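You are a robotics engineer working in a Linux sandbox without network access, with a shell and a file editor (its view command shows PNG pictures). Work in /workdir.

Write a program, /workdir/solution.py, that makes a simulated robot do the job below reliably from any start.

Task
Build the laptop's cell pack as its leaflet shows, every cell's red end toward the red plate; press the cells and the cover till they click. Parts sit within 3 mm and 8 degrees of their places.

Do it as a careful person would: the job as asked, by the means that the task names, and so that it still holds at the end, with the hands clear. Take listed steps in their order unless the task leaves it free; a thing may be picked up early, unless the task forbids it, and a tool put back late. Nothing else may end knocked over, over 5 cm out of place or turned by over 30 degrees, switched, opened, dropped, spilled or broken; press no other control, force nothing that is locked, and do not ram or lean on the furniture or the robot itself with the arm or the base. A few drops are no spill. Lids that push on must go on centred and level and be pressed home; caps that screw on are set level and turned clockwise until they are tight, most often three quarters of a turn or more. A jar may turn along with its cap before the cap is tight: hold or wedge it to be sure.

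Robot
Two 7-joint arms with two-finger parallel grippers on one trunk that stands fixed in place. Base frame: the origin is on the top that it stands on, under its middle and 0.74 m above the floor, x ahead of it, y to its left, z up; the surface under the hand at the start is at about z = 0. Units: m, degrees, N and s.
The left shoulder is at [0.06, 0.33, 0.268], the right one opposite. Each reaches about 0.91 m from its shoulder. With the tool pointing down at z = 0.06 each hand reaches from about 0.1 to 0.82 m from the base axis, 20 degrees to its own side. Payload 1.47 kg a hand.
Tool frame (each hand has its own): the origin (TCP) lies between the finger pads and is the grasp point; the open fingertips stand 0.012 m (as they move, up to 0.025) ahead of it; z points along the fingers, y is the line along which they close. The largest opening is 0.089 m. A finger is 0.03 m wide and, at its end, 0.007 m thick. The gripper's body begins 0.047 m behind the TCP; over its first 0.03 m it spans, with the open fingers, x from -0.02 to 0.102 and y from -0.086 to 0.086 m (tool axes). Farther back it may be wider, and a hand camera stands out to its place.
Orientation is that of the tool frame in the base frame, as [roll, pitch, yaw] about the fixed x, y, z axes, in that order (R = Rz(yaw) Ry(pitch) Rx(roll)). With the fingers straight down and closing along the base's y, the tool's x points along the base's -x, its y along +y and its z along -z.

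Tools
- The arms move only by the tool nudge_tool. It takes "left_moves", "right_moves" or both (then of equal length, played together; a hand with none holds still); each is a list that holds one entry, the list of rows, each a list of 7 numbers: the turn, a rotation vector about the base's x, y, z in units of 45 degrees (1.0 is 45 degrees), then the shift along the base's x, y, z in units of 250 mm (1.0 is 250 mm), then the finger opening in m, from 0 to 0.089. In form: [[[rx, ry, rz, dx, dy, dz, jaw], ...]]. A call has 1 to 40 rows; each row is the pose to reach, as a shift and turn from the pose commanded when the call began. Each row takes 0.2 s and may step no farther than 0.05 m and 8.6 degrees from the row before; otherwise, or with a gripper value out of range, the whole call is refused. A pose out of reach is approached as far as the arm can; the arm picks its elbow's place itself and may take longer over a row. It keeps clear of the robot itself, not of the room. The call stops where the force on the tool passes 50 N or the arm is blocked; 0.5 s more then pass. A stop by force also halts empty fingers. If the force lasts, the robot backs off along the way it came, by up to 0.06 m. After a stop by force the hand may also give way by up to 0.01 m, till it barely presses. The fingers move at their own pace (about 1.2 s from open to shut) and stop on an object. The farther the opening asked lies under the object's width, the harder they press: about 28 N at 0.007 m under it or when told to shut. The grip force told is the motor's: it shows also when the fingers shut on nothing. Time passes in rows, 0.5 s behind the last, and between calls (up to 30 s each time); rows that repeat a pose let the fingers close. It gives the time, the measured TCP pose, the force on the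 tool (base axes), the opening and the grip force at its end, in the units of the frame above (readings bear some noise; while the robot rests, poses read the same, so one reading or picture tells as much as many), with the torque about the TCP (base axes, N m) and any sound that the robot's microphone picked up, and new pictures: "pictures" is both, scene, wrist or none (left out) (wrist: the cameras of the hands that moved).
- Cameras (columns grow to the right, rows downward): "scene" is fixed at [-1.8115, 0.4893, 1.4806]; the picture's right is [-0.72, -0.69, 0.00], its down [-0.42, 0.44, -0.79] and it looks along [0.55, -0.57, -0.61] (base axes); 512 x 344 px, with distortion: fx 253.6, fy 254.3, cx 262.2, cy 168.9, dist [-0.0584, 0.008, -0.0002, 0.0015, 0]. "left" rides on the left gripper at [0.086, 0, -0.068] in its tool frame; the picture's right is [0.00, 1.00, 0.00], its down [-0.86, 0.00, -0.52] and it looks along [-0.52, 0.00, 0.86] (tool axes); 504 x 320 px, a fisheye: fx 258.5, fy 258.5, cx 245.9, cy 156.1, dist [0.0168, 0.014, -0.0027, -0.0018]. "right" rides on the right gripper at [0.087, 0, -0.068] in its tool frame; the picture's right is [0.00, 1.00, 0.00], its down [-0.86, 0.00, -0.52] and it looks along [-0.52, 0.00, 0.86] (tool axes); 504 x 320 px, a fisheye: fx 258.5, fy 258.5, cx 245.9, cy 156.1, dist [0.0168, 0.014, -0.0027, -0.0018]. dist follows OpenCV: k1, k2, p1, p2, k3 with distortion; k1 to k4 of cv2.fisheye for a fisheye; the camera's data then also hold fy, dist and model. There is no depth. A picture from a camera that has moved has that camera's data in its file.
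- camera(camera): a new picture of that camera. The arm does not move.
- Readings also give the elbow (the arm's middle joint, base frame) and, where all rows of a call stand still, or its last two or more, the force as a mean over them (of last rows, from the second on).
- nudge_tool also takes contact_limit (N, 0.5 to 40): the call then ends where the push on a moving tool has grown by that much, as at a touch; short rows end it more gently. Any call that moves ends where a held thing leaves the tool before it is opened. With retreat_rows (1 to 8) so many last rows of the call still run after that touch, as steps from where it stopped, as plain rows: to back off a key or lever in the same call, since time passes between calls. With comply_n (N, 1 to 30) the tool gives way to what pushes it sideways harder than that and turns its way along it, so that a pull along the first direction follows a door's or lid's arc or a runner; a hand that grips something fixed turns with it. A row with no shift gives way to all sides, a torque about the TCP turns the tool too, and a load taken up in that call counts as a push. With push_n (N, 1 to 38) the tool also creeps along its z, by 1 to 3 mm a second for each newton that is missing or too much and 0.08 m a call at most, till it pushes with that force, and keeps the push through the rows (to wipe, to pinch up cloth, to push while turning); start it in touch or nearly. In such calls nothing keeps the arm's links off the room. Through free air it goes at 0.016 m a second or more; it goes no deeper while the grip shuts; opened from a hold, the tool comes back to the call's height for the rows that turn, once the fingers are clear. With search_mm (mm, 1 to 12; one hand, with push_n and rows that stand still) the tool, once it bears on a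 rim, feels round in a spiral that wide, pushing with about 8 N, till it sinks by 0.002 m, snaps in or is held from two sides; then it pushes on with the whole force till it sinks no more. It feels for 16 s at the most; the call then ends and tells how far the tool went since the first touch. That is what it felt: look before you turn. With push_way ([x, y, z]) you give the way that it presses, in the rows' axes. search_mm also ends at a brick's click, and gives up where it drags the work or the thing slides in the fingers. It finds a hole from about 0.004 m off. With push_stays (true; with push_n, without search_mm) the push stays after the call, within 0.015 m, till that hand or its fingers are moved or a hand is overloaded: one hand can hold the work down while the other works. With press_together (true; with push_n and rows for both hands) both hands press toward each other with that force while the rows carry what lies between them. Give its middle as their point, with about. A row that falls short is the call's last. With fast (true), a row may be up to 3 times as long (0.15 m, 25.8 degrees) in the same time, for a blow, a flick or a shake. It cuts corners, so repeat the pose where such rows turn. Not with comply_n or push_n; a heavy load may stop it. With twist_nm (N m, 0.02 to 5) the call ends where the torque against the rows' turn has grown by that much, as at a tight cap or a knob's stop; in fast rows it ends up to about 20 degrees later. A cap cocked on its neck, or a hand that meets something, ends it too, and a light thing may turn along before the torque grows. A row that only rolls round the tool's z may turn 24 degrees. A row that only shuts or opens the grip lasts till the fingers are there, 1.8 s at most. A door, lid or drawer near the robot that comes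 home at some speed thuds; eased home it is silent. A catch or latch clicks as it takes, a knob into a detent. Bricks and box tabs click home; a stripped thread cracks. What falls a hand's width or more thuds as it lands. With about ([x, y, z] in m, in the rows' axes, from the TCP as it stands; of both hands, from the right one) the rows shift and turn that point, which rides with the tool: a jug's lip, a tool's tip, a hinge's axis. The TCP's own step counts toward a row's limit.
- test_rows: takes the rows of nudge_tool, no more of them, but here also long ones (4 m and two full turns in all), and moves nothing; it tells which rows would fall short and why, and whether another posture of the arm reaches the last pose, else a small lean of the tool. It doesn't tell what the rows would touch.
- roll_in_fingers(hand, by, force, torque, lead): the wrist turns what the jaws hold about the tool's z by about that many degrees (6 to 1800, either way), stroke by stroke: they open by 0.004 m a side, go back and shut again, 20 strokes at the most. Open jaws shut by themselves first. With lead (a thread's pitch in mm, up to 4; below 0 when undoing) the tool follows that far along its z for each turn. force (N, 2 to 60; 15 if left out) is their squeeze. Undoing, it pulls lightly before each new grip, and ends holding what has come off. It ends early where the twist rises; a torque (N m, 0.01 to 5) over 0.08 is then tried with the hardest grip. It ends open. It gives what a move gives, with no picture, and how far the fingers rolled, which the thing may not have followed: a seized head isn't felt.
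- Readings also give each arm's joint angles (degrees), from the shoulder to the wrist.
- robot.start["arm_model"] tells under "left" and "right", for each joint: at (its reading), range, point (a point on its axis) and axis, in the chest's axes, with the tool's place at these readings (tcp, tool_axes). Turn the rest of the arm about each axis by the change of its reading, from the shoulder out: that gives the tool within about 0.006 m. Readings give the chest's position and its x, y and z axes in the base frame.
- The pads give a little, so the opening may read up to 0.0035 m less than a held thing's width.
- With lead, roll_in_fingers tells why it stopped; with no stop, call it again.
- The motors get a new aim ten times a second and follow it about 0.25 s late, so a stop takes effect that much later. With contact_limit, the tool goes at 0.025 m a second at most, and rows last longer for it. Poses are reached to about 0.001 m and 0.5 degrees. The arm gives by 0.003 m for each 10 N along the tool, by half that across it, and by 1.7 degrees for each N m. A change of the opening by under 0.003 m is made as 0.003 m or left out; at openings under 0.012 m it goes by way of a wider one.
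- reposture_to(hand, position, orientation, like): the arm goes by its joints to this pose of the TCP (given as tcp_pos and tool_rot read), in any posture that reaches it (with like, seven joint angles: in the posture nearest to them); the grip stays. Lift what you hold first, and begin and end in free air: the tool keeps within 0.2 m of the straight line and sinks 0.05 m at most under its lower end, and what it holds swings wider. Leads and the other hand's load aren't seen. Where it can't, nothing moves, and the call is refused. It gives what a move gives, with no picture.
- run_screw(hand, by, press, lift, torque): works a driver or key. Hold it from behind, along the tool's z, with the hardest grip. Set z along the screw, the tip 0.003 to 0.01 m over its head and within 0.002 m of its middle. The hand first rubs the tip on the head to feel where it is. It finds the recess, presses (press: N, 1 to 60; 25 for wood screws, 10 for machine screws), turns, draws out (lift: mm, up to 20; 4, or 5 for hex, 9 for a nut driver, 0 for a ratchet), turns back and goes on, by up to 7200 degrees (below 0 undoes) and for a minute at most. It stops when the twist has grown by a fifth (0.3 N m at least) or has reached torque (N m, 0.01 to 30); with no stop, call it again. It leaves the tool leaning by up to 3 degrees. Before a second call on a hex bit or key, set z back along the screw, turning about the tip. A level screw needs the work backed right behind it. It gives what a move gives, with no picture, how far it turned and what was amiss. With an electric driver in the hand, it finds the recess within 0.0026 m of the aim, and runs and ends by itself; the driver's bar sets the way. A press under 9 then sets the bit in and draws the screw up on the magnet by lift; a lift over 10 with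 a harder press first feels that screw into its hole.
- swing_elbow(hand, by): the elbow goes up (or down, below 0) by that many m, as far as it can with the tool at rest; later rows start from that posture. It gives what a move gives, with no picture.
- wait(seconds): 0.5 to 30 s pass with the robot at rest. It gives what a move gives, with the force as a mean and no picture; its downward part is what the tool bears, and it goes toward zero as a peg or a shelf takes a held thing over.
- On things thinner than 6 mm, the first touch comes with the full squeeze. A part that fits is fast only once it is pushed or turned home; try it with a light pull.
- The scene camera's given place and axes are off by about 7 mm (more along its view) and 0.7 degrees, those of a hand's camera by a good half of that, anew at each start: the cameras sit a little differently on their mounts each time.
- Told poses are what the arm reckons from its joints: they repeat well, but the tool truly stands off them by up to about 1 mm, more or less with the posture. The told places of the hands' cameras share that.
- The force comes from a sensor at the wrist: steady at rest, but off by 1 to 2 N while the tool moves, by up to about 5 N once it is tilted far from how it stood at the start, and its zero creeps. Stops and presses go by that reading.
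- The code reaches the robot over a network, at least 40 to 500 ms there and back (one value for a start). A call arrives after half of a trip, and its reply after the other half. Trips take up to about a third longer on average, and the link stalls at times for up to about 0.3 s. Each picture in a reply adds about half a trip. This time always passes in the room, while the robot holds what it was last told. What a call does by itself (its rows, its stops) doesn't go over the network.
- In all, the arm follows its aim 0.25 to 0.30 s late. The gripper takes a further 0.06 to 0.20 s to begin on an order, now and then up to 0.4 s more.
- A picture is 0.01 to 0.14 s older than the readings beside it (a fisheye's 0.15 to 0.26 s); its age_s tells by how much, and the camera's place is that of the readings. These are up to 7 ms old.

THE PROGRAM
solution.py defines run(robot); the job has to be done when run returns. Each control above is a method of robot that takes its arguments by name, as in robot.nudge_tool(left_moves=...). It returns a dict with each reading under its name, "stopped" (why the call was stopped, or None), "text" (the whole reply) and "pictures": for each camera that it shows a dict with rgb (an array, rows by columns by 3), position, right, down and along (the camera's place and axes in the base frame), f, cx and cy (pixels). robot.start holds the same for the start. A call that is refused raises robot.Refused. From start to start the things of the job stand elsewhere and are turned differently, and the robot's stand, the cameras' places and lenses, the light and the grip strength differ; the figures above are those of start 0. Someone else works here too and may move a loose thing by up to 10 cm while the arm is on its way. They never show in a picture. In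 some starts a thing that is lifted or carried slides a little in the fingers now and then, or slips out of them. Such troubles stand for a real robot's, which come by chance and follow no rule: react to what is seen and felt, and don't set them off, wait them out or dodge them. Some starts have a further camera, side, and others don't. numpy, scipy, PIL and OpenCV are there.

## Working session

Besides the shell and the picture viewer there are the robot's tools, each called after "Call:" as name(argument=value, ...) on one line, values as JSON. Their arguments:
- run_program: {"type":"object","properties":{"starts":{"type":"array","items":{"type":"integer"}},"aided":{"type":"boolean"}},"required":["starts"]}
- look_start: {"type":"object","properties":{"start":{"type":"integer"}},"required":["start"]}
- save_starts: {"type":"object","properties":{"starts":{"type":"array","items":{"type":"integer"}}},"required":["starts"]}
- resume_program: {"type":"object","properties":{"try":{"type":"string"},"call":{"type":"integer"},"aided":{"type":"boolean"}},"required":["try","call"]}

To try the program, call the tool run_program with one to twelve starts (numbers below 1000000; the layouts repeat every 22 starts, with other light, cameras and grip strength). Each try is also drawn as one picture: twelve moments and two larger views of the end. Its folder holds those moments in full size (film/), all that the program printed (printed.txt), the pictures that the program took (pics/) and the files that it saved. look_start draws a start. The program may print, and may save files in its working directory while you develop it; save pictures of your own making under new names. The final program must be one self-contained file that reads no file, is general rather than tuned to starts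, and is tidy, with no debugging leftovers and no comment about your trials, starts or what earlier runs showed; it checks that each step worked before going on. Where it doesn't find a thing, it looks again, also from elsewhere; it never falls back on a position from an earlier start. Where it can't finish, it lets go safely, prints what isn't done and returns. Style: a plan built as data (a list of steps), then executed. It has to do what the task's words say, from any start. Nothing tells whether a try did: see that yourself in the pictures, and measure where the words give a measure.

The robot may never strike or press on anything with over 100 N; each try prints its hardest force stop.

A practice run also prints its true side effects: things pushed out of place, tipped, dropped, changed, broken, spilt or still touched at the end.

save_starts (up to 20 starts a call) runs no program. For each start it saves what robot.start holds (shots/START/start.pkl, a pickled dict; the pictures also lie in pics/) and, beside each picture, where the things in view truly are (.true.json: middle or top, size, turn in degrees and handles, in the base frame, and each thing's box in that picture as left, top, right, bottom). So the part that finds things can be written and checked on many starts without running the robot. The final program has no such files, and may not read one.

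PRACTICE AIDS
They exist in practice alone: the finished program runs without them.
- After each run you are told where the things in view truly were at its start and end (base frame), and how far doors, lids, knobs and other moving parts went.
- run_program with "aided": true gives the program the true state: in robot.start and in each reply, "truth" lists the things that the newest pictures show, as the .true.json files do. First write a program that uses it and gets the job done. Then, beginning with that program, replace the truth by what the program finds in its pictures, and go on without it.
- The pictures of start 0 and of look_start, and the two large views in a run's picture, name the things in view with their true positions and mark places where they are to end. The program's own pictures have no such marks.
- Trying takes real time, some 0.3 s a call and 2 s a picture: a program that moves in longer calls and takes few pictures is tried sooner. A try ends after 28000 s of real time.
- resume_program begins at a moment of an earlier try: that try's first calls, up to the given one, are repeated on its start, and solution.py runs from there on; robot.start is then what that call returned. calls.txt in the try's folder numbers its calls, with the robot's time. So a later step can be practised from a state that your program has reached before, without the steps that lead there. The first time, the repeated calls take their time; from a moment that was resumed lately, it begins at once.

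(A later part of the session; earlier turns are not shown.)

```bash
cd /workdir && cat src/h_bench.py
```

```text
# ---------------------------------------------------------------- keeping track of the things

# Where the hands look from: side, x, y and yaw. The later ones are for things that the first do not show.
LOOKOUTS = [('left', 0.3, 0.3, 0), ('left', 0.3, 0.3, 180), ('left', 0.3, 0.55, 180), ('left', 0.3, 0.55, 0),
            ('right', 0.3, -0.25, 0), ('right', 0.3, -0.25, 180), ('right', 0.3, 0.02, 180), ('right', 0.3, 0.02, 0)]
FURTHER_LOOKOUTS = [('right', 0.48, 0.0, 180), ('right', 0.48, -0.3, 180), ('left', 0.48, 0.3, 180),
                    ('right', 0.25, -0.5, 180), ('right', 0.3, -0.5, 0), ('left', 0.3, 0.75, 180),
                    ('left', 0.3, 0.75, 0), ('left', 0.48, 0.55, 180), ('left', 0.2, 0.15, 120),
                    ('right', 0.2, -0.15, 240), ('left', 0.2, 0.52, 270), ('right', 0.2, -0.52, 90)]
LOOKOUT_HEIGHT = 0.34
COUNTS = {SHELL: 1, COVER: 1, PLATE_RACK: 1, BOARD_RACK: 1, CELL_REST: 2, CELL: 6}
DIRECTED = (SHELL, COVER, CELL)
BARCODE = box(range(-38, 25), (1.5, 3, 4.5), [10])
RED_END = box((25, 27, 29), (-3, 0, 3), [8.5])
CONNECTOR = box((33, 36, 39, 42), [-2.5], (1, 3, 5))
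FLAT, FREE = (10, 10, 0, 0, 0, 10), (10, 10, 5, 0, 10, 10)


def levelled(place, height):
    return pose(*place[:2, 3], height, heading(place))


def turned_like(place, other):
    """The place, or the same turned end for end if that is more like the other."""
    return place if place[:3, 0] @ other[:3, 0] >= 0 else place @ HALF_TURN


def fit_thing(kind, shape, views, guesses, slack, reaches=(8, 4, 2, 2), covers=()):
    """The best fit from several guesses, tried till one is trusted. A cell matches only with its red end right."""
    fits = []
    for guess in guesses:
        fits.append(fit(views, shape, guess, slack, reaches, covers))
        if kind is CELL:
            redness = views[-1].share('red', carried(fits[-1].place, RED_END))
            fits[-1].match *= 0.4 + 0.6 * ramp(np.nan_to_num(redness, nan=0.3), 0.05, 0.4)
        if fits[-1].match >= kind.trusted:
            break
    return max(fits, key=lambda each: each.match)


def slid(place, shifts=(0, 7, -7)):
    return [place @ pose(shift * MM) for shift in shifts]


class Bench:
    """What lies where."""

    def __init__(self, body):
        self.body, self.parts, self.overview = body, [], []
        self.last_seen = {}   # where thin parts have gone missing
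        self.shell_shape = Shape(*SHELL.shape.solids, *mark_solids())

    def every(self, kind):
        return [part for part in self.parts if kind in (part.kind, part.kind.proper)]

    def loose(self, kind):
        return [part for part in self.every(kind) if part.base is not self.shell]

    @property
    def shell(self):
        return next(iter(self.every(SHELL)), None)

    def lies_on_shell(self, place):
        return bool(self.shell) and self.shell.gaps(np.r_[place[:2, 3], 5 * MM]) < 0

    def shape(self, kind):
        return self.shell_shape if kind is SHELL else kind.shape

    def heights(self, points, margin, ignored=None):
        """How high the things reach that are within a margin of these points."""
        heights = np.zeros(points.shape[:-1])
        for part in (part for part in self.parts if part is not ignored):
            local = carried(inverse(part.place), points)[..., :2]
            if abs(local).max(-1).min() < 0.11 + margin:
                for low, high in zip(*part.kind.blocks):
                    over = ((local > low[:2] - margin) & (local < high[:2] + margin)).all(-1)
                    heights = np.maximum(heights, over * (part.place[2, 3] + high[2]))
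        return heights

    def seat(self, part, seat):
        part.base, part.local = self.shell, seat
        self.parts += [part] * (part not in self.parts)
        self.shell_shape = Shape(*self.shell_shape.solids, *(solid.moved(seat) for solid in part.kind.shape.solids))

    # -- reading pictures

    def measure(self, kind, views, guesses, covers=()):
        """Fits a thing that lies on the table. A cell or the cover may also lie higher, on something."""
        shape = self.shape(kind)
        found = fit_thing(kind, shape, views, [levelled(each, kind.height) for each in guesses], FLAT, covers=covers)
        if kind is CELL or kind is COVER and found.match < kind.trusted:
            free = fit_thing(kind, shape, views, [found.place] * int(found.match > 0.6) + guesses, FREE, covers=covers)
            height, slope = free.place[2, 3] - kind.height, abs(free.place[2, 0])
            if free.match >= found.match and (height > 1.8 * MM or slope > 0.05 and height > 0):
                found = free
        if kind is COVER:
            found.place = min(found.place, found.place @ HALF_TURN,
                              key=lambda place: views[-1].lightness(carried(place, BARCODE)))
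        return found

    def sightings(self, kind, view, covers=()):
        """Fits of all loose things of a kind that a picture shows, with how sure each is."""
        found, eye = [], view.camera[:3, 3]
        for score, guess in spot([view], kind, 0.25 if kind is CELL else 0.45):
            if any(part.base and part.gaps(guess[:3, 3]) < -2 * MM for part in self.every(kind)):
                continue
            on_shell = kind in (CELL, COVER) and self.lies_on_shell(guess)
            toward_eye = (eye - guess[:3, 3]) / (eye[2] - guess[2, 3])
            guesses = [pose(*(lift * MM * toward_eye)) @ guess for lift in ((8, 16, 0) if on_shell else (0,))]
            best = max((self.measure(kind, [view], [each @ turn for each in guesses], covers)
                        for turn in ((pose(), HALF_TURN) if kind in (SHELL, CELL) else (pose(),))),
                       key=lambda each: each.match)
            if best.match > (0.6 if on_shell else 0.5):
                found.append((score * best.match, best))
        return found

    def register(self, kind, views):
        """Adds the things of a kind that are missing, as far as these pictures show them."""
        found = [(sure / (1 + distance(each.place, view.camera) ** 2 * 5), each.place)
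                 for view in views for sure, each in self.sightings(kind, view)]
        for _, place in sorted(found, key=lambda each: -each[0]):
            taken = any(other.gaps(place[:3, 3]) < 5 * MM for other in self.every(kind))
            if not taken and len(self.every(kind)) < COUNTS[kind]:
                self.parts.append(Part(kind, place))

    def track(self, part, views, covers=()):
        """Updates a thing's place from close pictures; tells whether they show it."""
        if part.kind in THIN or part.kind.proper:
            return (not part.base or self.track(part.base, views, covers)) and self.track_thin(part, views, covers)
        found = self.measure(part.kind, views, slid(part.place), covers)
        if found.match < part.kind.trusted:
            others = [other for other in self.every(part.kind) if other is not part]
            fits = [each for _, each in self.sightings(part.kind, views[-1], covers)
                    if distance(each.place, part.place) < 0.15
                    and all(other.gaps(each.place[:3, 3]) > 0 for other in others)]
            found = max([found] + fits, key=lambda each: each.match)
        if found.match < 0.5:
            return False
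        part.place = found.place if part.kind in DIRECTED else turned_like(found.place, part.place)
        return True

    def track_thin(self, part, views, covers):
        found = fit(views, part.kind.shape, part.place, (3, 2, 0.2, 0, 0, 3), (4, 2, 2), covers)
        if found.match < 0.45:
            return False
        part.place = found.place
        return True

    def stray_fits(self, kind, views, middle, reach):
        """Fits of a thin part that may lie in any way near a point, with how sure each is; the best first."""
        if not views:
            return []
        alike = {'black': (SHELL, COVER, CELL, *THIN), 'white': THIN}.get(kind.paint, (CELL, kind))
        known = [(Shape(part.kind.hull, margin=2 * MM), part.place) for part in self.parts if part.kind in alike]
        known += [(Shape(COVER.shape.solids[1]), part.place) for part in self.every(COVER) if kind.paint == 'white']
        known += [(Shape(STAND.hull, margin=0.015), place) for place in self.body.room.stands]
        masked = [copy(view) for view in views]
        for view in masked:
            view.covers = view.covers + known
        guesses = strewn(masked, kind, middle, reach, lambda points: self.heights(points, 0.02) + 4 * MM, self.body.random)
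        fits = [(score, fit(views, kind.shape, guess, (5, 5, 5, 20, 8, 8), (6, 4, 2, 2)))
                for score, guess in guesses[:10] if score > 0.03]
        return sorted(((np.sqrt(score) * each.match, each) for score, each in fits), key=lambda each: -each[0])

    def stray_part(self, kind, views, place):
        """The part for the fit of a thin one. The board's connector tells which way round it is."""
        def contrast(way):
            connector, other_end = (carried(way, CONNECTOR * [end, 1, 1]) for end in (1, -1))
            return max((view.lightness(connector) / view.lightness(other_end) for view in views
                        if unit(view.camera[:3, 3] - way[:3, 3]) @ way[:3, 1] < -0.2
                        and view.shows(np.vstack([connector, other_end])).all()), default=0)

        ways = [place @ pose(yaw=yaw, roll=roll) for yaw in (0, 180) for roll in (0, 180)]
        marked = [way for way in ways if kind is BOARD and contrast(way) > 1.45]
        place = max(marked, key=contrast) if marked else max(ways, key=lambda way: way[2, 2] - way[2, 1])
        if abs(place[2, 1]) > abs(place[2, 2]):
            part = Part(LYING[kind], place @ ON_SIDE)
        elif kind is BOARD and (not marked or place[2, 2] < 0):
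            part = Part(INVERTED_BOARD, place @ DOWN if place[2, 2] < 0 else place)
        else:
            part = Part(kind, place)
        length, width, height = np.array(part.kind.size) / 2
        underside = carried(part.place, box(np.linspace(-length, length, 25), np.linspace(-width, width, 5), [-height]))
        gaps = underside[:, 2] - self.heights(underside, -0.3 * MM)
        gap = gaps[gaps > -3 * MM].min(initial=1.0)
        part.place = raised(part.place, -gap if gap < 3 * MM else 0)
        return part

    # -- going to look

    def look_from(self, arm, tool):
        visit = arm.visit(tool, 0.0, arm.gap if arm.held else FULL_GAP, arm.load)
        if visit:
            with suppress(Trouble):
                arm.go_above(visit)
                if not arm.held and arm.jaw < FULL_GAP:
                    arm.grip(FULL_GAP)
                return arm.look()
        return None

    def look_out(self, side, x, y, yaw):
        arm = next(arm for arm in self.body.arms if arm.side == side)
        return self.look_from(arm, pose(x, y, LOOKOUT_HEIGHT, yaw) @ DOWN)

    def look_at(self, place, height, yaws, arms=None):
        """A picture from above a place, with the hand that gets there most easily."""
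        tools = [pose(*place[:2, 3], height, heading(place) + yaw) @ pose(shift) @ DOWN
                 for yaw in yaws for shift in (0.0, -0.05)]
        visits = [arm.visit(tool) for arm in arms or self.body.arms for tool in tools]
        for visit in sorted(filter(None, visits), key=lambda visit: visit.cost)[:3]:
            view = self.look_from(visit.arm, visit.tool)
            if view:
                return view
        return None

    def look_across(self, place, height, yaws=(90, 270)):
        """Pictures of a place from several sides."""
        return list(filter(None, (self.look_at(place, height, (yaw, yaw + 30, yaw - 30)) for yaw in yaws)))

    def look_for_stray(self, kind, place):
        """Looks for a thin part round a place, then closely at both its faces; gives the part if it is found."""
        views, tried = self.look_across(place, 0.14, (90, 0, 270)), []
        for sure, guess in self.stray_fits(kind, views, place[:3, 3], 0.12):
            if sure < 0.12 or len(tried) > 2 or any(distance(guess.place, other) < 0.025 for other in tried):
                continue
            tried.append(guess.place)
            close = self.look_across(guess.place, 0.085)
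            for sure, found in self.stray_fits(kind, views + close, guess.place[:3, 3], 0.025)[:1]:
                if sure > 0.17 and found.match > 0.45:
                    for other in self.parts:
                        if close and other.kind in COUNTS and other.gaps(found.place[:3, 3]) < 0.05:
                            self.track(other, close, [(kind.shape, found.place)])
                    self.parts.append(self.stray_part(kind, views + close, found.place))
                    self.last_seen.pop(kind, None)
                    return self.parts[-1]
        return None

    def search_for_stray(self, kind, near):
        spots = [pose(x, y) for x in (0.13, 0.3, 0.47) for y in np.arange(-0.55, 0.8, 0.18)]
        spots = [near @ pose(yaw=45)] + sorted(spots, key=lambda spot: distance(spot, near))[:10]
        return any(self.look_for_stray(kind, spot) for spot in spots)

    def search(self, kind, near=None):
        """Looks round for missing things of a kind, first where one was last."""
        lookouts = LOOKOUTS + FURTHER_LOOKOUTS
        if near is not None:
            view = self.look_at(near, 0.24, (0, 90, 180, 270))
            self.register(kind, [view] if view else [])
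            lookouts = sorted(lookouts, key=lambda lookout: np.hypot(*(near[:2, 3] - lookout[1:3])))
        for lookout in lookouts:
            if len(self.every(kind)) == COUNTS[kind]:
                return
            view = self.look_out(*lookout)
            self.register(kind, [view] if view else [])

    def recover(self, part):
        """Finds a thing again that is not where it was. What stands in a rack is read anew when it is needed."""
        lost, kind = part.base or part, (part.base or part).kind
        self.parts = [each for each in self.parts if each is not lost and (each.base is not lost or kind is SHELL)]
        if kind not in COUNTS:
            self.last_seen[kind.proper or kind] = lost.place
            found = self.look_for_stray(kind.proper or kind, lost.place)
            if found and found.kind is kind and distance(found.place, lost.place) < 0.01:
                found.failures = lost.failures
            return
        lost.failures.clear()
        known = list(self.parts)
        self.search(kind, lost.place)
        found = [each for each in self.parts if each not in known]
        if found:
            lost.place = found[0].place if kind in DIRECTED else turned_like(found[0].place, lost.place)
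            self.parts.remove(found[0])
        if found or kind is not CELL:
            self.parts.append(lost)

    def calibrate(self, arm):
        """Finds how the hand's camera sits on its mount, on a thing that it can easily look at from all round."""
        def effort(part):
            visits = [arm.visit(pose(*part.place[:2, 3], 0.1, heading(part.place) + yaw) @ DOWN)
                      for yaw in (0, 90, 180, 270)]
            return sum(min(visit.cost, 6) if visit else 6 for visit in visits) - 4 * (part.kind is SHELL)

        targets = sorted((part for part in self.parts if part.kind is not CELL), key=effort)
        return any(self.calibrate_on(arm, part) for part in targets[:1] + targets)

    def calibrate_on(self, arm, part):
        shape, views, places = self.shape(part.kind), [], []
        for height, yaw in ((0.2, 90), (0.1, 90), (0.1, 180), (0.1, 270), (0.1, 0)):
            view = self.look_at(part.place, height, (yaw, yaw + 35, yaw - 35)[:3 if views else 1], [arm])
            if view and not views:
                self.track(part, [view])
            found = view and fit([view], shape, part.place, (10, 10, 4, 1, 1, 5), (16, 8, 4, 2, 2))
            if found and found.match > 0.5:
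                views.append(view)
                places.append(found.place)
                part.place = levelled(found.place, part.kind.height)
        if len(views) < 4:
            return False
        mount, place, match = adjust_mount(views, shape, places, part.place)
        if match < 0.5:
            return False
        arm.mount[:], part.place = mount, place
        return True

    def take_stock(self, kinds):
        room = self.body.room
        room.find_stands(self.overview)
        for view in self.overview:
            view.covers[1:] = [(STAND.shape, place) for place in room.stands]
        self.parts = self.every(SHELL)
        for kind in kinds:
            self.register(kind, self.overview)

    def survey(self):
        """Looks over the table, calibrates the hands' cameras and reads the pictures anew."""
        start = self.body.reply['pictures']
        self.overview = [arm.view(start[arm.side]) for arm in self.body.arms if arm.side in start]
        for lookout in LOOKOUTS:
            self.body.room.find_walls(self.overview)
            self.overview += filter(None, [self.look_out(*lookout)])
        self.take_stock((SHELL, COVER, PLATE_RACK, BOARD_RACK))
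        self.find(SHELL)
        for arm in self.body.arms:
            self.calibrate(arm)
        self.take_stock((COVER, PLATE_RACK, BOARD_RACK, CELL_REST, CELL))

    def find(self, kind):
        """The loose things of a kind; if none is known, they are looked for."""
        if not self.loose(kind) and kind in COUNTS:
            self.search(kind)
        elif not self.loose(kind):
            rack = self.find(BOARD_RACK if kind is BOARD else PLATE_RACK)[0]
            self.find_board(rack) if kind is BOARD else self.find_plates(rack)
            if not self.loose(kind):
                self.search_for_stray(kind, self.last_seen.get(kind, rack.place))
        if not self.loose(kind):
            raise Trouble(f'no {kind.name} was found')
        return self.loose(kind)

    def close_view(self, part, yaws, height=0.12):
        view = self.look_at(part.place, height, yaws)
        if not view:
            raise Trouble(f'no hand can look at the {part.kind.name}')
        if not self.track(part, [view]):
            self.recover(part)
            raise Trouble(f'the {part.kind.name} is not where it was')
        return view

    def find_plates(self, rack):
        """Tells the plates in the rack by the colour of their upper edges."""
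        view = self.close_view(rack, (90, 270))
        self.parts = [part for part in self.parts if part.base is not rack]
        edge, slots = box(range(-20, 21, 5), [0], (6.5, 8)), {}
        for slot in (pose(x * MM, 0, 13.8 * MM, 90) for x in SLOTS):
            shares = {paint: np.nan_to_num(view.share(colour, carried(rack.place @ slot, edge)))
                      for paint, colour in (('red', 'red'), ('black', 'dark'), ('white', 'white'))}
            shares['black'] -= shares['red']
            paint = max(shares, key=shares.get)
            if shares[paint] > 0.35:
                slots[paint] = slot[0, 3]
                self.parts.append(Part(PLATES[paint], slot, rack))
        if slots.get('red', 0) > slots.get('black', 0):
            for part in (part for part in self.parts if part.base is rack):
                part.local = part.local @ HALF_TURN

    def find_board(self, rack):
        """The board's white connector marks its leading end, on the face with the chips."""
        plain = None
        for yaws in ((90, 270), (90,), (270,)):
            view = self.close_view(rack, yaws, 0.08)
            slot = pose(z=14 * MM)
            if carried(inverse(rack.place), view.camera[:3, 3])[1] > 0:
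                slot = slot @ HALF_TURN
            board = Part(BOARD, slot, rack)
            if self.track_thin(board, [view], ()):
                ends = [view.lightness(carried(board.place, CONNECTOR * [way, 1, 1])) for way in (1, -1)]
                if ends[0] > 1.45 * ends[1]:
                    return self.parts.append(board)
                plain = Part(BOARD, board.local @ HALF_TURN, rack)
        self.parts += filter(None, [plain])

    def free_room(self, ignored):
        """A grid of points on the table, and how far each is from the nearest thing but the ignored one."""
        points, maps, _ = overhead(self.overview, 0.0)
        bare = np.uint8(maps['table'] > 0.7)
        bare[ignored.gaps(points + [0, 0, ignored.place[2, 3] + MM]) < 0.015] = 1
        for part in (part for part in self.parts if part is not ignored):
            bare[part.gaps(points + [0, 0, part.place[2, 3] + MM]) < 0] = 0
        for place in self.last_seen.values():
            bare[np.linalg.norm(points - place[:3, 3], axis=-1) < 0.03] = 0
        return points, cv2.distanceTransform(bare, cv2.DIST_L2, 5) * PITCH

    def room_about(self, part):
        """A function that tells for any points how far they are from the things other than this one."""
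        points, room = self.free_room(part)
        return lambda spots: sample(room, (spots - points[0, 0])[None, :, 1::-1] / PITCH)[0]

    def free_places(self, part):
        """Places on the bare table with room for a thing and the fingers."""
        points, room = self.free_room(part)
        return points[::7, ::7][room[::7, ::7] > max(part.kind.size[0] * MM / 2 + 0.015, 0.045)]

    def roomy_place(self):
        """The place near the shell's own that leaves the hands the most room beside the arms' columns."""
        room = self.room_about(self.shell)
        spine, outline = box(range(-80, 81, 20), [0], [0]), box(range(-110, 111, 10), (-29, 0, 29), [0])

        def cost(step):
            place = self.shell.place @ pose(step[0] * MM, step[1] * MM, 0, step[2])
            apart = min(np.linalg.norm((carried(place, spine) - shoulder(side))[:, :2], axis=1).min() for side in SIDES)
            return (max(0.195 - apart, 0) + 3 * max(0.015 - room(carried(place, outline)).min(), 0)
                    + 0.2 * MM * np.linalg.norm(step))

        steps = [step for step in product(range(-35, 36, 5), range(-35, 36, 5), range(-12, 13, 4))
                 if np.hypot(*step[:2]) <= 36]
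        x, y, yaw = min(steps, key=cost)
        return self.shell.place @ pose(x * MM, y * MM, 0, yaw)
```

```bash
cd /workdir && sed -n 1,420p src/i_job.py
```

```text
# ---------------------------------------------------------------- the job

@dataclass
class Handling:
    """How a kind of part is held and put in; in mm and degrees."""
    openings: tuple   # of the fingers as they come down, beyond its width
    release: float    # the opening beyond its width that lets it go
    bite: float       # how far the fingertips reach below its middle
    deepest: float    # how far a corner of theirs may reach below its middle
    offsets: tuple    # where along its length it may be held
    leans: tuple      # how the hand may lean along it and across it
    floor: float      # how far above the table the fingers stay as it is put in; it falls the rest of the way
    play: float       # how far short of that it may stop and yet be in


LEANS = ((0, 0), (20, 0), (-20, 0))
CELL_LEANS = tuple(product((0, 20, -20, 40, -40), (0, 20, -20)))
FLAT_LEANS = tuple(product((0, 15, -15, 45, -45), (0, 8, -8, 16, -16, 30, -30)))
HANDLING = {**{kind: Handling((15,), 10, -2.7, 0.3, (0,), LEANS, 12.3, 5) for kind in PLATES.values()},
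            **{kind: Handling((18,), 11, -3.5, 0.3, (0,), LEANS, 12.3, 5) for kind in (BOARD, INVERTED_BOARD)},
            **{kind: Handling((8, 4.5), 10, 4, 0, (0, 8, -8, 16, -16, 27, -27), FLAT_LEANS, 0, 0) for kind in LYING.values()},
            CELL: Handling((17.6, 8.6), 4.6, 4, 7.5, (0, -10, 10, -20, 20), CELL_LEANS, 21.6, 0),
            COVER: Handling((18, 10), 10, 2.8, 8, (0, -15, 15), LEANS, 2, 2.5)}
SQUEEZE = 11 * MM
PINCH_PUSH = 18.0   # N; keeps the fingertips from riding up on a flat part
# Where a part is offered to its seat, one place after the other: along and across the part, in mm.
OFFERS = ((0, 0), (1, 0), (-1, 0), (0, 1), (0, -1), (2, 0), (-2, 0), (0, 2), (0, -2))
RISE = 0.07
LEEWAYS = (0.0, 5 * MM, 10 * MM)
RIB_OPENING = 14 * MM
SEAT_PLAY = 2.5 * MM
PRESS_LIMIT = 46.0
TRIES = 30


@dataclass(eq=False)
class Step:
    """A part, its seat in the shell's frame, and whether it is pressed till it clicks."""
    name: str
    kind: Kind
    seat: np.ndarray
    clicks: bool = False

    @property
    def seatings(self):
        """Some parts fit either way round."""
        return [self.seat] + ([] if self.kind in (CELL, BOARD) else [self.seat @ HALF_TURN])


def seat(x, y, z, yaw=0):
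    return pose(x * MM, y * MM, z * MM, yaw)


# The shell's x runs toward the red plate, its y toward the guard board; a cell's x runs toward its red end.
PLAN = [Step('red plate', PLATES['red'], seat(103.5, -2, 11.3, 90)),
        Step('black plate', PLATES['black'], seat(-103.5, -2, 11.3, 90)),
        Step('first white plate', PLATES['white'], seat(34.5, -2, 11.3, 90)),
        Step('second white plate', PLATES['white'], seat(-34.5, -2, 11.3, 90)),
        Step('guard board', BOARD, seat(0, 23.4, 11.5)),
        *(Step(f'cell {1 + k}', CELL, seat(x, y, 11.6), clicks=True)
          for k, (y, x) in enumerate(product((9.1, -13.1), (69, 0, -69)))),
        Step('cover', COVER, seat(0, 0, 15.5), clicks=True)]


@dataclass
class Grasp:
    """A way to take a part: the tool's pose in the part's frame, and the fingers' opening."""
    part: Part
    tool: np.ndarray
    opening: float
    cost: float

    @property
    def hold(self):
        return gripped(inverse(self.tool))

    def visit(self, arm):
        """The arm's way to this grasp. It costs more, the more it is like those that have failed."""
        visit = arm.visit(self.part.place @ self.tool, RISE, self.opening)
        for failed_arm, tool in self.part.failures if visit else ():
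            shift, turn = (np.linalg.norm(each) for each in difference(tool, self.tool))
            visit.cost += 0.5 + 6 * (arm is failed_arm) * ramp(turn + 10 * shift, 0.9, 0)
        return visit


def gripped(hold):
    """A part's pose in the tool's frame once the fingers have shut on it and squared it."""
    across = hold[:3, abs(hold[1, :3]).argmax()]
    across = across * np.sign(across[1])
    squared = small_move([0, 0, 0, *unit(np.cross(across, [0, 1, 0])) * np.degrees(np.arccos(min(across[1], 1)))]) @ hold
    squared[:3, 3] = hold[:3, 3] * [1, 0, 1]
    return squared


def squarely_held(hold):
    """Whether a lying part is held by its edges, near its middle and square to the fingers."""
    return abs(hold[0, 0]) > 0.99 and hold[2, 2] < -0.99 and abs(hold[0, 3]) < 10 * MM


def release_gap(kind, hold):
    return (span(kind, hold) + HANDLING[kind].release) * MM


def resting(kind, hold):
    """How a held part is set down on the table. An inverted board is to topple onto its plain side."""
    if kind is INVERTED_BOARD:
        return pose(z=8.3 * MM, roll=-30)
    if kind.proper and span(kind, hold) == kind.size[2]:
        return pose(z=kind.proper.height) @ ON_SIDE
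    return pose(z=kind.height)


def standing(kind, place):
    """A part of this kind at a place, set upright."""
    return Part(kind.proper, levelled(place, kind.proper.height)) if kind.proper else Part(kind, place)


def finger_points(opening, tip):
    """Points on the ends of both fingers, in the tool's frame."""
    return np.vstack([box(range(-15, 16, 3), way * (opening / 2 + np.array([0, thick / 2, thick])), [tip / MM - back])
                      for way in (1, -1) for thick, back in ((7, 0), (7, 4), (7, 9), (12, 14))])


def release_pose(kind, hold, place):
    """The tool's pose as it lets a part go into a seat at this place."""
    tool, handling = place @ inverse(hold), HANDLING[kind]
    fingers = finger_points(release_gap(kind, hold) / MM, fingertip(kind.size[1] * MM))
    return raised(tool, max(handling.floor * MM - carried(tool, fingers)[:, 2].min(), 0))


def touch_pose(place):
    """The pose at which the shut fingers, pointing down along this place's z, touch it with their lowest part."""
    tool = place @ DOWN
    points = carried(tool, finger_points(0, fingertip(0.0)))
    lowest = points[points[:, 2] < points[:, 2].min() + 0.5 * MM].mean(0)
    return pose(*(place[:3, 3] - lowest)) @ tool


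class Job:
    def __init__(self, robot):
        self.body = Body(robot)
        self.bench = Bench(self.body)
        self.offered = None   # the part that has been let go over its seat, and its pose in the shell's frame

    @property
    def carrier(self):
        return next((arm for arm in self.body.arms if arm.held), None)

    # -- choosing

    def grasps(self, part):
        if part.kind in LYING.values():
            return sorted(self.flat_grasps(part), key=lambda grasp: grasp.cost)[:80]
        return self.upright_grasps(part)

    def upright_grasps(self, part):
        handling = HANDLING[part.kind]
        others = [other for other in self.bench.parts if other not in (part, part.base)
                  and other.kind.paint != 'pink' and distance(other.place, part.place) < 0.2]
        tip, top = fingertip(part.kind.size[1] * MM), pose(z=part.kind.size[2] * MM / 2)
        upright = top @ pose(roll=-np.degrees(np.arcsin(part.place[2, 1]))) @ inverse(top)
        for flip, offset, lean, spare in product((0, 180), handling.offsets, handling.leans, handling.openings):
            opening = part.kind.size[1] + spare
            fingers = finger_points(opening, tip)
            tool = pose(offset * MM, 0, 0, flip, *lean) @ pose(z=tip - handling.bite * MM) @ DOWN
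            sunk = max(-handling.deepest * MM - carried(tool, fingers)[:, 2].min(), 0)
            tool = upright @ tool @ pose(z=sunk / tool[2, 2])
            room = min((other.gaps(carried(part.place @ tool, fingers)).min() for other in others), default=1.0)
            cost = (0.5 * (spare < handling.openings[0]) + 8 * ramp(room, 4 * MM, -4 * MM) ** 2 + sunk / MM / 2
                    + abs(offset) / 12 + np.abs(lean).sum() / 10 + abs(offset * lean[0]) / 100)
            yield Grasp(part, tool, opening * MM, cost)

    def flat_grasps(self, part):
        """Ways to take a lying part by its edges or its ends, the fingers coming down as far as the things let them."""
        handling, half, to_part = HANDLING[part.kind], np.array(part.kind.size) * MM / 2, inverse(part.place)
        for turn, offset, lean, spare in product((0, 90, 180, 270), handling.offsets, handling.leans, handling.openings):
            by_ends = turn % 180 > 0
            width = part.kind.size[0 if by_ends else 1]
            if width > 70:
                continue
            tip = fingertip(width * MM)
            frame = pose(*part.place[:3, 3], heading(part.place) + turn)
            tool = frame @ pose(offset * MM, 0, 0, 0, *lean) @ pose(z=tip) @ DOWN
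            fingers = carried(tool, np.vstack([finger_points(width, tip), finger_points(width + spare, tip)]))
            clearance = (fingers[:, 2] - self.bench.heights(fingers, 1.5 * MM, part)).min()
            tips = carried(to_part @ tool, box(range(-15, 16, 2), (-width / 2, width / 2), [tip / MM])).reshape(-1, 2, 3)
            beside = abs(tips[..., int(by_ends)]) < half[int(by_ends)] - MM
            bites = np.sort(np.where(beside, half[2] - tips[..., 2], -1.0), 0)[-2:].mean(0)
            drop = min(clearance, handling.bite * MM - bites.min())
            bite = bites.min() + drop * to_part[2, 2]
            if bite > 0.5 * MM:
                cost = (5 * ramp(bite, 1.8 * MM, 0.5 * MM) + 5 * ramp(beside.sum(0).min(), 6, 2) + by_ends
                        + 0.5 * (spare < handling.openings[0]) + abs(offset) / 8 + np.abs(lean).sum() / 10)
                yield Grasp(part, to_part @ raised(tool, -drop), (width + spare) * MM, cost)

    def shoves(self, part):
        """Ways to push a part along or across itself: the cost, the tool's pose at the start, and the shift."""
        room, fingers = self.bench.room_about(part), finger_points(0, fingertip(0.0))
        body = carried(part.place, box(*(np.linspace(-0.45, 0.45, 5) * each for each in part.kind.size)))
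        frame = pose(*part.place[:2, 3], fingertip(0.0), heading(part.place))
        for angle, flip, length in product(range(0, 360, 90), (0, 180), (0.025, 0.05, 0.075)):
            way, tool = (frame @ pose(yaw=angle))[:3, 0], frame @ pose(yaw=flip) @ DOWN
            tool[:3, 3] += way * ((body @ way).min() - (carried(tool, fingers) @ way).max() - 5 * MM)
            track = np.linspace(0, length, 16)[:, None, None] * way
            swept = carried(tool, fingers) + track
            floor = (self.bench.heights(swept, MM, part) - swept[..., 2]).max(1)
            blocked = self.bench.heights(body + track, 0.0, part) > body[:, 2] + MM
            if floor.max() < body[:, 2].max() - MM:
                cost = 40 * blocked.mean() + 8 * ramp(room(body + length * way), 0.02, 0).mean() + 20 * length
                yield cost, raised(tool, floor.max() + 3 * MM * (floor[0] < floor.max())), length * way

    def visit_holding(self, arm, kind, hold, tool, start=None):
        return arm.visit(tool, RISE, release_gap(kind, hold), kind.balls(hold), start)

    def way_in(self, step, arm, hold, start=None):
        """The visit that takes a held part to its seat, and its pose in the shell's frame."""
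        if hold[2, 2] > -0.9:
            return None, None
        for seating in step.seatings:
            tool = release_pose(step.kind, hold, self.bench.shell.place @ seating)
            put = self.visit_holding(arm, step.kind, hold, tool, start)
            if put:
                put.cost += 0 if seating is step.seat else 8
                return put, seating
        return None, None

    def choose(self, step, parts, least=np.inf):
        """The best grasp that costs less than given, and its visits. For a step, the same hand puts the part in."""
        best = None
        grasps = sorted((grasp for part in parts for grasp in self.grasps(part)), key=lambda grasp: grasp.cost)
        for grasp, arm in product(grasps, self.body.arms):
            visits = [grasp.visit(arm) if grasp.cost < least - 0.5 else None]
            if step and visits[0] and grasp.cost + visits[0].cost < least:
                visits.append(self.way_in(step, arm, grasp.hold, visits[0].way[-1])[0])
            if all(visits) and grasp.cost + sum(visit.cost for visit in visits) < least:
                best, least = (grasp, *visits), grasp.cost + sum(visit.cost for visit in visits)
        return best

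    def resting_places(self, arm, part, hold):
        """Where a part may be laid down: where it came from and, unless that is a rack, on the bare table."""
        shell = self.bench.shell.place
        if part.base or part.kind in (CELL, COVER) and part.place[2, 3] < part.kind.height + 2 * MM:
            yield part.place
        if not part.base:
            points = self.bench.free_places(part)
            handy = np.array([0.33, 0.5 * (shell[1, 3] + shoulder(arm.side)[1] / 3), 0])
            points = points[np.argsort(np.linalg.norm(points - handy, axis=1))][:96:8]
            for point, turn in product(points, (0, 180, 90, 270)):
                yield pose(*point, heading(shell) + turn) @ resting(part.kind, hold)

    def stopover(self, step, arm, part, hold):
        """A visit that lays a part down. For a step, a hand can take the part from there to its seat."""
        for place in self.resting_places(arm, part, hold):
            put = self.visit_holding(arm, part.kind, hold, place @ inverse(hold))
            if put and (not step or put.cost < 5 and self.choose(step, [standing(part.kind, place)], 10)):
                return put
        return None

    # -- handling

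    def home_in(self, arm, grasp, visit):
        """Looks at a part from ever closer; gives the tool's pose for the grasp."""
        part, views = grasp.part, [arm.look()]
        while True:
            before = part.place
            if not self.bench.track(part, views[-2:]) and not self.bench.track(part, views[-1:]):
                self.bench.recover(part)
                raise Trouble(f'the {part.kind.name} is not where it was')
            tool = part.place @ grasp.tool
            shift, turn = difference(visit.tool, tool)
            if np.linalg.norm(shift) > 0.012 or np.linalg.norm(turn) > 0.25:
                part.failures.clear()
                raise Trouble(f'the {part.kind.name} has moved')
            if len(views) > 2 or len(views) > 1 and distance(before, part.place) < 2 * MM:
                return tool
            views.append(arm.look(raised(tool, 0.032)))

    def take(self, grasp, visit, *later):
        arm, part = visit.arm, grasp.part
        part.failures.append((arm, grasp.tool))
        arm.go_above(visit, *later)
        arm.grip(grasp.opening)
        tool = self.home_in(arm, grasp, visit)
        arm.move(raised(tool, 0.02))
        flat = part.kind in LYING.values()
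        touched = arm.feel(raised(tool, -2 * MM), 2.0) if flat else arm.feel(tool, 4.0, 3 * MM)
        if arm.tool[2, 3] > tool[2, 3] + 2.5 * MM:
            raise Trouble(f'the fingers do not get down beside the {part.kind.name}')
        if flat and touched:
            arm.push(PINCH_PUSH * GIVE)
        arm.grip(max(span(part.kind, grasp.hold) * MM - SQUEEZE, 0))
        if not arm.grips(part.kind, grasp.hold):
            arm.grip(grasp.opening)
            if part.kind not in COUNTS and not part.base:
                arm.lift()
                self.bench.recover(part)
            raise Trouble(f'the {part.kind.name} is not between the fingers')
        arm.held, arm.hold = part, gripped(inverse(arm.tool) @ part.place)
        part.failures.clear()
        arm.move(raised(arm.tool, 0.015), 5 * MM)
        arm.move(raised(tool, RISE))

    def shove(self, part):
        """Pushes a fallen part with the shut fingers to where they have more room beside it."""
        best, least = None, np.inf
        for (cost, tool, shift), arm in product(sorted(self.shoves(part), key=lambda way: way[0]), self.body.arms):
            visits = [arm.visit(each, RISE, 0.0) for each in (tool, pose(*shift) @ tool)] if cost < least else [None]
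            if all(visits) and cost + visits[0].cost < least:
                best, least = (visits, shift), cost + visits[0].cost
        if not best:
            return
        (first, last), shift = best
        first.arm.go_above(first, last)
        first.arm.grip(0.0)
        first.arm.move(raised(first.tool, 0.02))
        if first.arm.feel(raised(first.tool, -2 * MM), 2.0):
            first.arm.push(4 * GIVE)
        start = first.arm.tool
        first.arm.feel(pose(*shift) @ first.arm.aim, 9.0, 3 * MM)
        part.place = pose(*difference(start, first.arm.tool)[0]) @ part.place
        first.arm.lift()

    def check_grip(self, arm):
        if not arm.holds:
            raise Trouble(f'the {arm.held.kind.name} has slipped out')

    def measure_hold(self, arm, view):
        """Sees whether the held part has slid in the fingers."""
        kind, place = arm.held.kind, arm.tool @ arm.hold
        bare = copy(view)
        bare.load = []
        guesses = slid(place, (0, 7, -7, 14, -14)) + [place @ pose(pitch=pitch) for pitch in (8, -8, 16, -16)]
        guesses += slid(place @ HALF_TURN, (0, 10, -10)) if kind is CELL else []
        unmoved = fit_thing(kind, kind.shape, [bare], [place], (0.25, 0.5, 0.25, 0, 0.25, 0.5), (2, 2))
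        found = fit_thing(kind, kind.shape, [bare], guesses, (3, 1, 1, 0, 2, 1), (6, 3, 2, 2))
        if found.match > max(unmoved.match + 0.17, 0.6) or found.match > 0.95 and distance(found.place, place) > 2.5 * MM:
            arm.hold = gripped(inverse(arm.tool) @ found.place)

    def sight_shell(self, views, covers=()):
        shell = self.bench.shell
        if not self.bench.track(shell, views, covers):
            self.bench.recover(shell)
            raise Trouble('the shell is not where it was')

    def line_up(self, arm, visit, seating):
        """Looks at the held part and the shell from close above; gives the tool's pose that puts the part in."""
        kind, shell = arm.held.kind, self.bench.shell
        view = arm.look()
        for _ in range(3):
            self.check_grip(arm)
            if kind in (CELL, COVER):
                self.measure_hold(arm, view)
            before = shell.place
            if kind is not COVER:
                self.sight_shell([view])
            tool = release_pose(kind, arm.hold, shell.place @ seating)
            shift, turn = difference(visit.tool, tool)
            if np.linalg.norm(shift) > 0.015 or np.linalg.norm(turn) > 0.25:
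                raise Trouble(f'the shell or the {kind.name} has moved')
            if arm.tool[2, 3] < tool[2, 3] + 0.04 and distance(before, shell.place) < 2 * MM:
                break
            view = arm.look(raised(tool, 0.035))
        return tool

    def lower(self, arm, tool):
        """Lowers the held part into its seat; tells whether it went in."""
        handling = HANDLING[arm.held.kind]
        if not handling.play:
            return not arm.feel(tool, 2.0)
        arm.feel(raised(tool, -2 * MM))
        if arm.held.kind is COVER and handling.play < (arm.tool[2, 3] - tool[2, 3]) / MM < 9:
            arm.wiggle()
        return arm.tool[2, 3] - tool[2, 3] < handling.play * MM

    def insert(self, arm, visit, seating):
        """Carries the held part to its seat and lets it go there."""
        kind = arm.held.kind
        if kind is COVER:
            views = [self.bench.look_from(arm, raised(visit.hover, 0.01) @ pose(y=way * 0.11)) for way in (1, -1)]
            if any(views):
                self.sight_shell(list(filter(None, views)))
        arm.go_above(visit)
        for along, across in OFFERS:
            tool = self.line_up(arm, visit, seating)
            place = tool @ arm.hold @ pose(along * MM, across * MM)
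            tool = place @ inverse(arm.hold)
            arm.move(raised(tool, (23 + kind.size[2] / 2) * MM - place[2, 3]), 0.015, 2)
            went_in = self.lower(arm, tool)
            self.check_grip(arm)
            if went_in:
                self.offered = arm.held, seating
                self.let_go(arm)
                return arm.move(raised(arm.aim, 0.015), 5 * MM)
            arm.move(raised(arm.aim, tool[2, 3] + 0.035 - arm.aim[2, 3]), 0.015)
        arm.barred.append(visit.tool)
        raise Trouble(f'the {kind.name} does not go in')

    def let_go(self, arm):
        part = arm.held
        part.base = None
        part.place, arm.held = arm.tool @ arm.hold, None
        arm.grip(release_gap(part.kind, arm.hold))

    def lay_down(self, arm, step=None):
        part = arm.held
        visit = self.stopover(step, arm, part, arm.hold) or self.stopover(None, arm, part, arm.hold)
        if not visit:
            raise Trouble(f'there is no place to put the {part.kind.name} down')
        arm.go_above(visit)
        arm.move(raised(visit.tool, 0.025))
        arm.feel(raised(visit.tool, -2 * MM), stride=3 * MM)
        self.check_grip(arm)
        self.let_go(arm)
        if span(part.kind, arm.hold) < 5:
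            arm.grip(0.0)
            arm.grip(release_gap(part.kind, arm.hold))
        arm.move(raised(arm.aim, 0.02), 5 * MM)
        arm.move(visit.hover)
        if part.kind not in COUNTS:
            self.bench.recover(part)
```

```bash
cd /workdir && sed -n 420,640p src/i_job.py
```

```text
            self.bench.recover(part)

    def upend(self, arm):
        """Turns the hand up, so that a part held by its edges tips over onto the lower finger; holds it by its faces."""
        kind, side = arm.held.kind, shoulder(arm.side)[1]
        tools = [pose(x, side * share, z, yaw, 65) @ pose(yaw=roll) for x, share, z, yaw, roll
                 in product((0.3, 0.45), (0.3, 1), (0.3, 0.42, 0.55), range(-90, 91, 30), (90, -90))]
        visits = [arm.visit(tool, 0.0, 0.03, arm.load) for tool in tools
                  if kind.proper is not BOARD or (tool @ arm.hold)[2, 1] > 0]
        if not any(visits):
            raise Trouble(f'the {arm.side} hand cannot turn the {kind.name} up')
        arm.go_above(min(filter(None, visits), key=lambda visit: visit.cost + 4 * visit.tool[2, 3]))
        for spare in (6, 9):
            self.check_grip(arm)
            arm.grip((kind.size[1] + spare) * MM)
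            arm.grip(0.0)
            if not arm.holds:
                break
        else:
            raise Trouble(f'the {kind.name} does not tip over')
        along, up = arm.hold[:3, 0] * np.sign((arm.tool @ arm.hold)[2, 1]), np.array([0.0, 0.0, -1.0])
        along = np.array([np.sign(along[0]), 0, 0])
        arm.hold = pose(arm.hold[0, 3], 0, fingertip(0.0) - kind.proper.height)
        arm.hold[:3, :3] = np.column_stack([along, up, np.cross(along, up)])
        self.check_grip(arm)

    def reach_over(self, choices, gap):
        """Brings a hand above the easiest of some poses in the shell's frame, each given with a cost.
        Gives the arm and that pose."""
        shell, best, least = self.bench.shell, None, np.inf
        for (cost, local), arm in product(choices, self.body.arms):
            if not cost and in_line(arm.tool, shell.place @ local, 0.03) and arm.tool[2, 3] < 0.15:
                return arm, local
        for arm in self.body.arms:
            arm.lift()
        for (cost, local), arm in product(sorted(choices, key=lambda choice: choice[0]), self.body.arms):
            visit = arm.visit(shell.place @ local, RISE, gap) if cost < least else None
            if visit and cost + visit.cost < least:
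                best, least = (visit, local), cost + visit.cost
        if not best:
            raise Trouble('no hand gets above the shell')
        best[0].arm.go_above(best[0])
        return best[0].arm, best[1]

    def hover_over(self, arm, local, lying=None):
        """Sees the shell again from close above a pose in its frame, with a part that lies loose in it.
        Gives that pose."""
        shell = self.bench.shell
        planned = shell.place @ local
        view = arm.look(raised(planned, 0.03))
        if lying and lying[0].kind is COVER:
            found = fit_thing(COVER, COVER.shape, [view], slid(shell.place @ lying[1]), (10, 10, 3, 0, 2, 10))
            if found.match > 0.6 and abs(found.place[2, 3] - lying[1][2, 3]) < 3 * MM:
                shell.place = levelled(found.place @ inverse(lying[1]), 0.0)
        else:
            self.sight_shell([view], [(lying[0].kind.shape, shell.place @ lying[1])] if lying else [])
        if not in_line(shell.place @ local, planned):
            raise Trouble('the shell has moved')
        return shell.place @ local

    def draw_out(self, target):
        """Draws the empty shell over the table by its middle rib."""
        shell = self.bench.shell
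        choices = [(1, touch_pose(seat(x, -2, 5, yaw))) for x in (0, 69, -69) for yaw in (0, 180)]
        arm, local = self.reach_over(choices, RIB_OPENING)
        arm.grip(RIB_OPENING)
        tool = self.hover_over(arm, local)
        arm.move(raised(tool, 0.012))
        if arm.feel(tool, 4.0):
            raise Trouble('the fingers do not get down beside the rib')
        arm.grip(0.0)
        try:
            arm.feel(target @ local, 8.0, 3 * MM)
        finally:
            shell.place = levelled(arm.tool @ inverse(local), 0.0)
            arm.grip(RIB_OPENING)
            arm.lift()
        self.sight_shell([arm.look()])

    def press_home(self, step, part, seating):
        """Feels that a part lies down in its seat, and presses it there if it is to click."""
        top = raised(seating, part.kind.size[2] * MM / 2)
        arm, local = self.reach_over([(np.abs(lean).sum() / 15, touch_pose(top @ pose(0, 0, 0, yaw, *lean)))
                                      for yaw in (0, 180) for lean in HANDLING[part.kind].leans], 0.0)
        tool = self.hover_over(arm, local, (part, seating))
        arm.move(raised(tool, 0.025))
        arm.grip(0.0)
        idle = arm.reading('force')[2]
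        touched = arm.feel(raised(tool, -4 * MM), stride=2 * MM)
        if touched and part.kind is COVER and arm.tool[2, 3] > tool[2, 3] + SEAT_PLAY:
            arm.wiggle()
        seated = touched and abs(arm.tool[2, 3] - tool[2, 3]) < SEAT_PLAY
        for _ in range(10 * (seated and step.clicks)):
            if self.body.clicks or arm.push(1.8 * MM) - idle > PRESS_LIMIT:
                break
        arm.move(raised(arm.tool, 0.01), 5 * MM)
        arm.lift()
        if not seated:
            self.offered = None
            self.bench.recover(part)
            raise Trouble(f'the {part.kind.name} does not lie in its seat')
        if step.clicks and not self.body.clicks:
            raise Trouble('there was no click')

    # -- the steps

    def prepare(self):
        """Finds the things, and draws the shell a little away from a column that would hinder the hands."""
        self.bench.survey()
        target = self.bench.roomy_place()
        for _ in range(3):
            if not 0.012 < distance(self.bench.shell.place, target) < 0.045:
                return
            try:
                self.draw_out(target)
            except Trouble as trouble:
                print(f'shell: {trouble}')

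    def fetch(self, step):
        """Takes a part for a step. One that has strayed comes first, and is shoved on if it cannot be taken."""
        parts = self.bench.find(step.kind)
        strays = [part for part in parts if self.bench.lies_on_shell(part.place) or step.kind in THIN and not part.base]
        parts = strays[:1] or parts
        fallen, movable = parts[0].kind is not step.kind, strays and step.kind in THIN
        for self.body.leeway in LEEWAYS if not movable or len(parts[0].failures) < 3 else ():
            way = not fallen and self.choose(step, parts)
            if way:
                return self.take(*way)
            way = self.choose(None, parts)
            if way and self.stopover(None if fallen else step, way[1].arm, way[0].part, way[0].hold):
                return self.take(*way)
        if movable:
            parts[0].failures.clear()
            self.shove(parts[0])
        self.bench.recover(parts[0])
        raise Trouble(f'the {step.kind.name} could not be taken where it was')

    def advance(self, step):
        """Takes a step further from where it stands; tells whether it is done."""
        if not self.offered:
            if not self.carrier:
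                self.fetch(step)
            arm = self.carrier
            if arm.held.kind in LYING.values() and squarely_held(arm.hold):
                self.upend(arm)
            put, seating = self.way_in(step, arm, arm.hold) if arm.held.kind is step.kind else (None, None)
            if not put:
                self.lay_down(arm, step)
                return False
            self.insert(arm, put, seating)
        self.press_home(step, *self.offered)
        self.bench.seat(*self.offered)
        return True

    def back_off(self, step):
        """Gets the hands up after some trouble, and goes after what has slipped out of them."""
        for arm in self.body.arms:
            if arm.held:
                arm.grip(arm.jaw)
            lost = arm.held if arm.held and not arm.holds else None
            if lost:
                self.let_go(arm)
            arm.lift()
            if lost:
                self.go_after(step, lost)

    def go_after(self, step, lost):
        """Looks for a part that has slipped out. If it may have fallen into its seat, that is left to be felt."""
        if lost.kind not in COUNTS:
            known = list(self.bench.parts)
            self.bench.recover(lost)
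            lost = next((part for part in self.bench.parts if part not in known), lost)
        within = 0.012 if lost.kind in COUNTS or lost not in self.bench.parts else 3 * MM
        self.offered = next(((lost, seating) for seating in step.seatings if lost.kind is step.kind
                             and in_line(lost.place, self.bench.shell.place @ seating, within)), None)
        if not self.offered and lost.kind in COUNTS:
            self.bench.recover(lost)

    def carry_out(self, step):
        """Tries a step again and again; tells whether it is done."""
        troubled, self.offered, self.body.clicks, self.body.leeway = False, None, 0, 0.0
        for arm in self.body.arms:
            arm.shunned, arm.barred = [], []
        for _ in range(TRIES):
            try:
                if troubled:
                    self.back_off(step)
                if self.advance(step):
                    return True
            except Trouble as trouble:
                print(f'{step.name}: {trouble}')
                troubled = True
        return False

    def withdraw(self):
        """Lays down what is still held, and takes the hands away from the pack."""
        for arm in self.body.arms:
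            arm.shunned, arm.barred = [], []
            with suppress(Trouble):
                arm.lift()
                if arm.held:
                    self.lay_down(arm)
        for arm in self.body.arms if self.bench.shell else ():
            with suppress(Trouble):
                arm.park((self.bench.shell.place[None, :3, 3], np.array([0.12])))


def run(robot):
    job, steps = Job(robot), list(PLAN)
    try:
        job.prepare()
        while steps and job.carry_out(steps[0]):
            steps.pop(0)
    except Trouble as trouble:
        print(trouble)
    finally:
        job.withdraw()
        print('Not done: ' + ', '.join(step.name for step in steps) if steps else 'The pack is built.')
```

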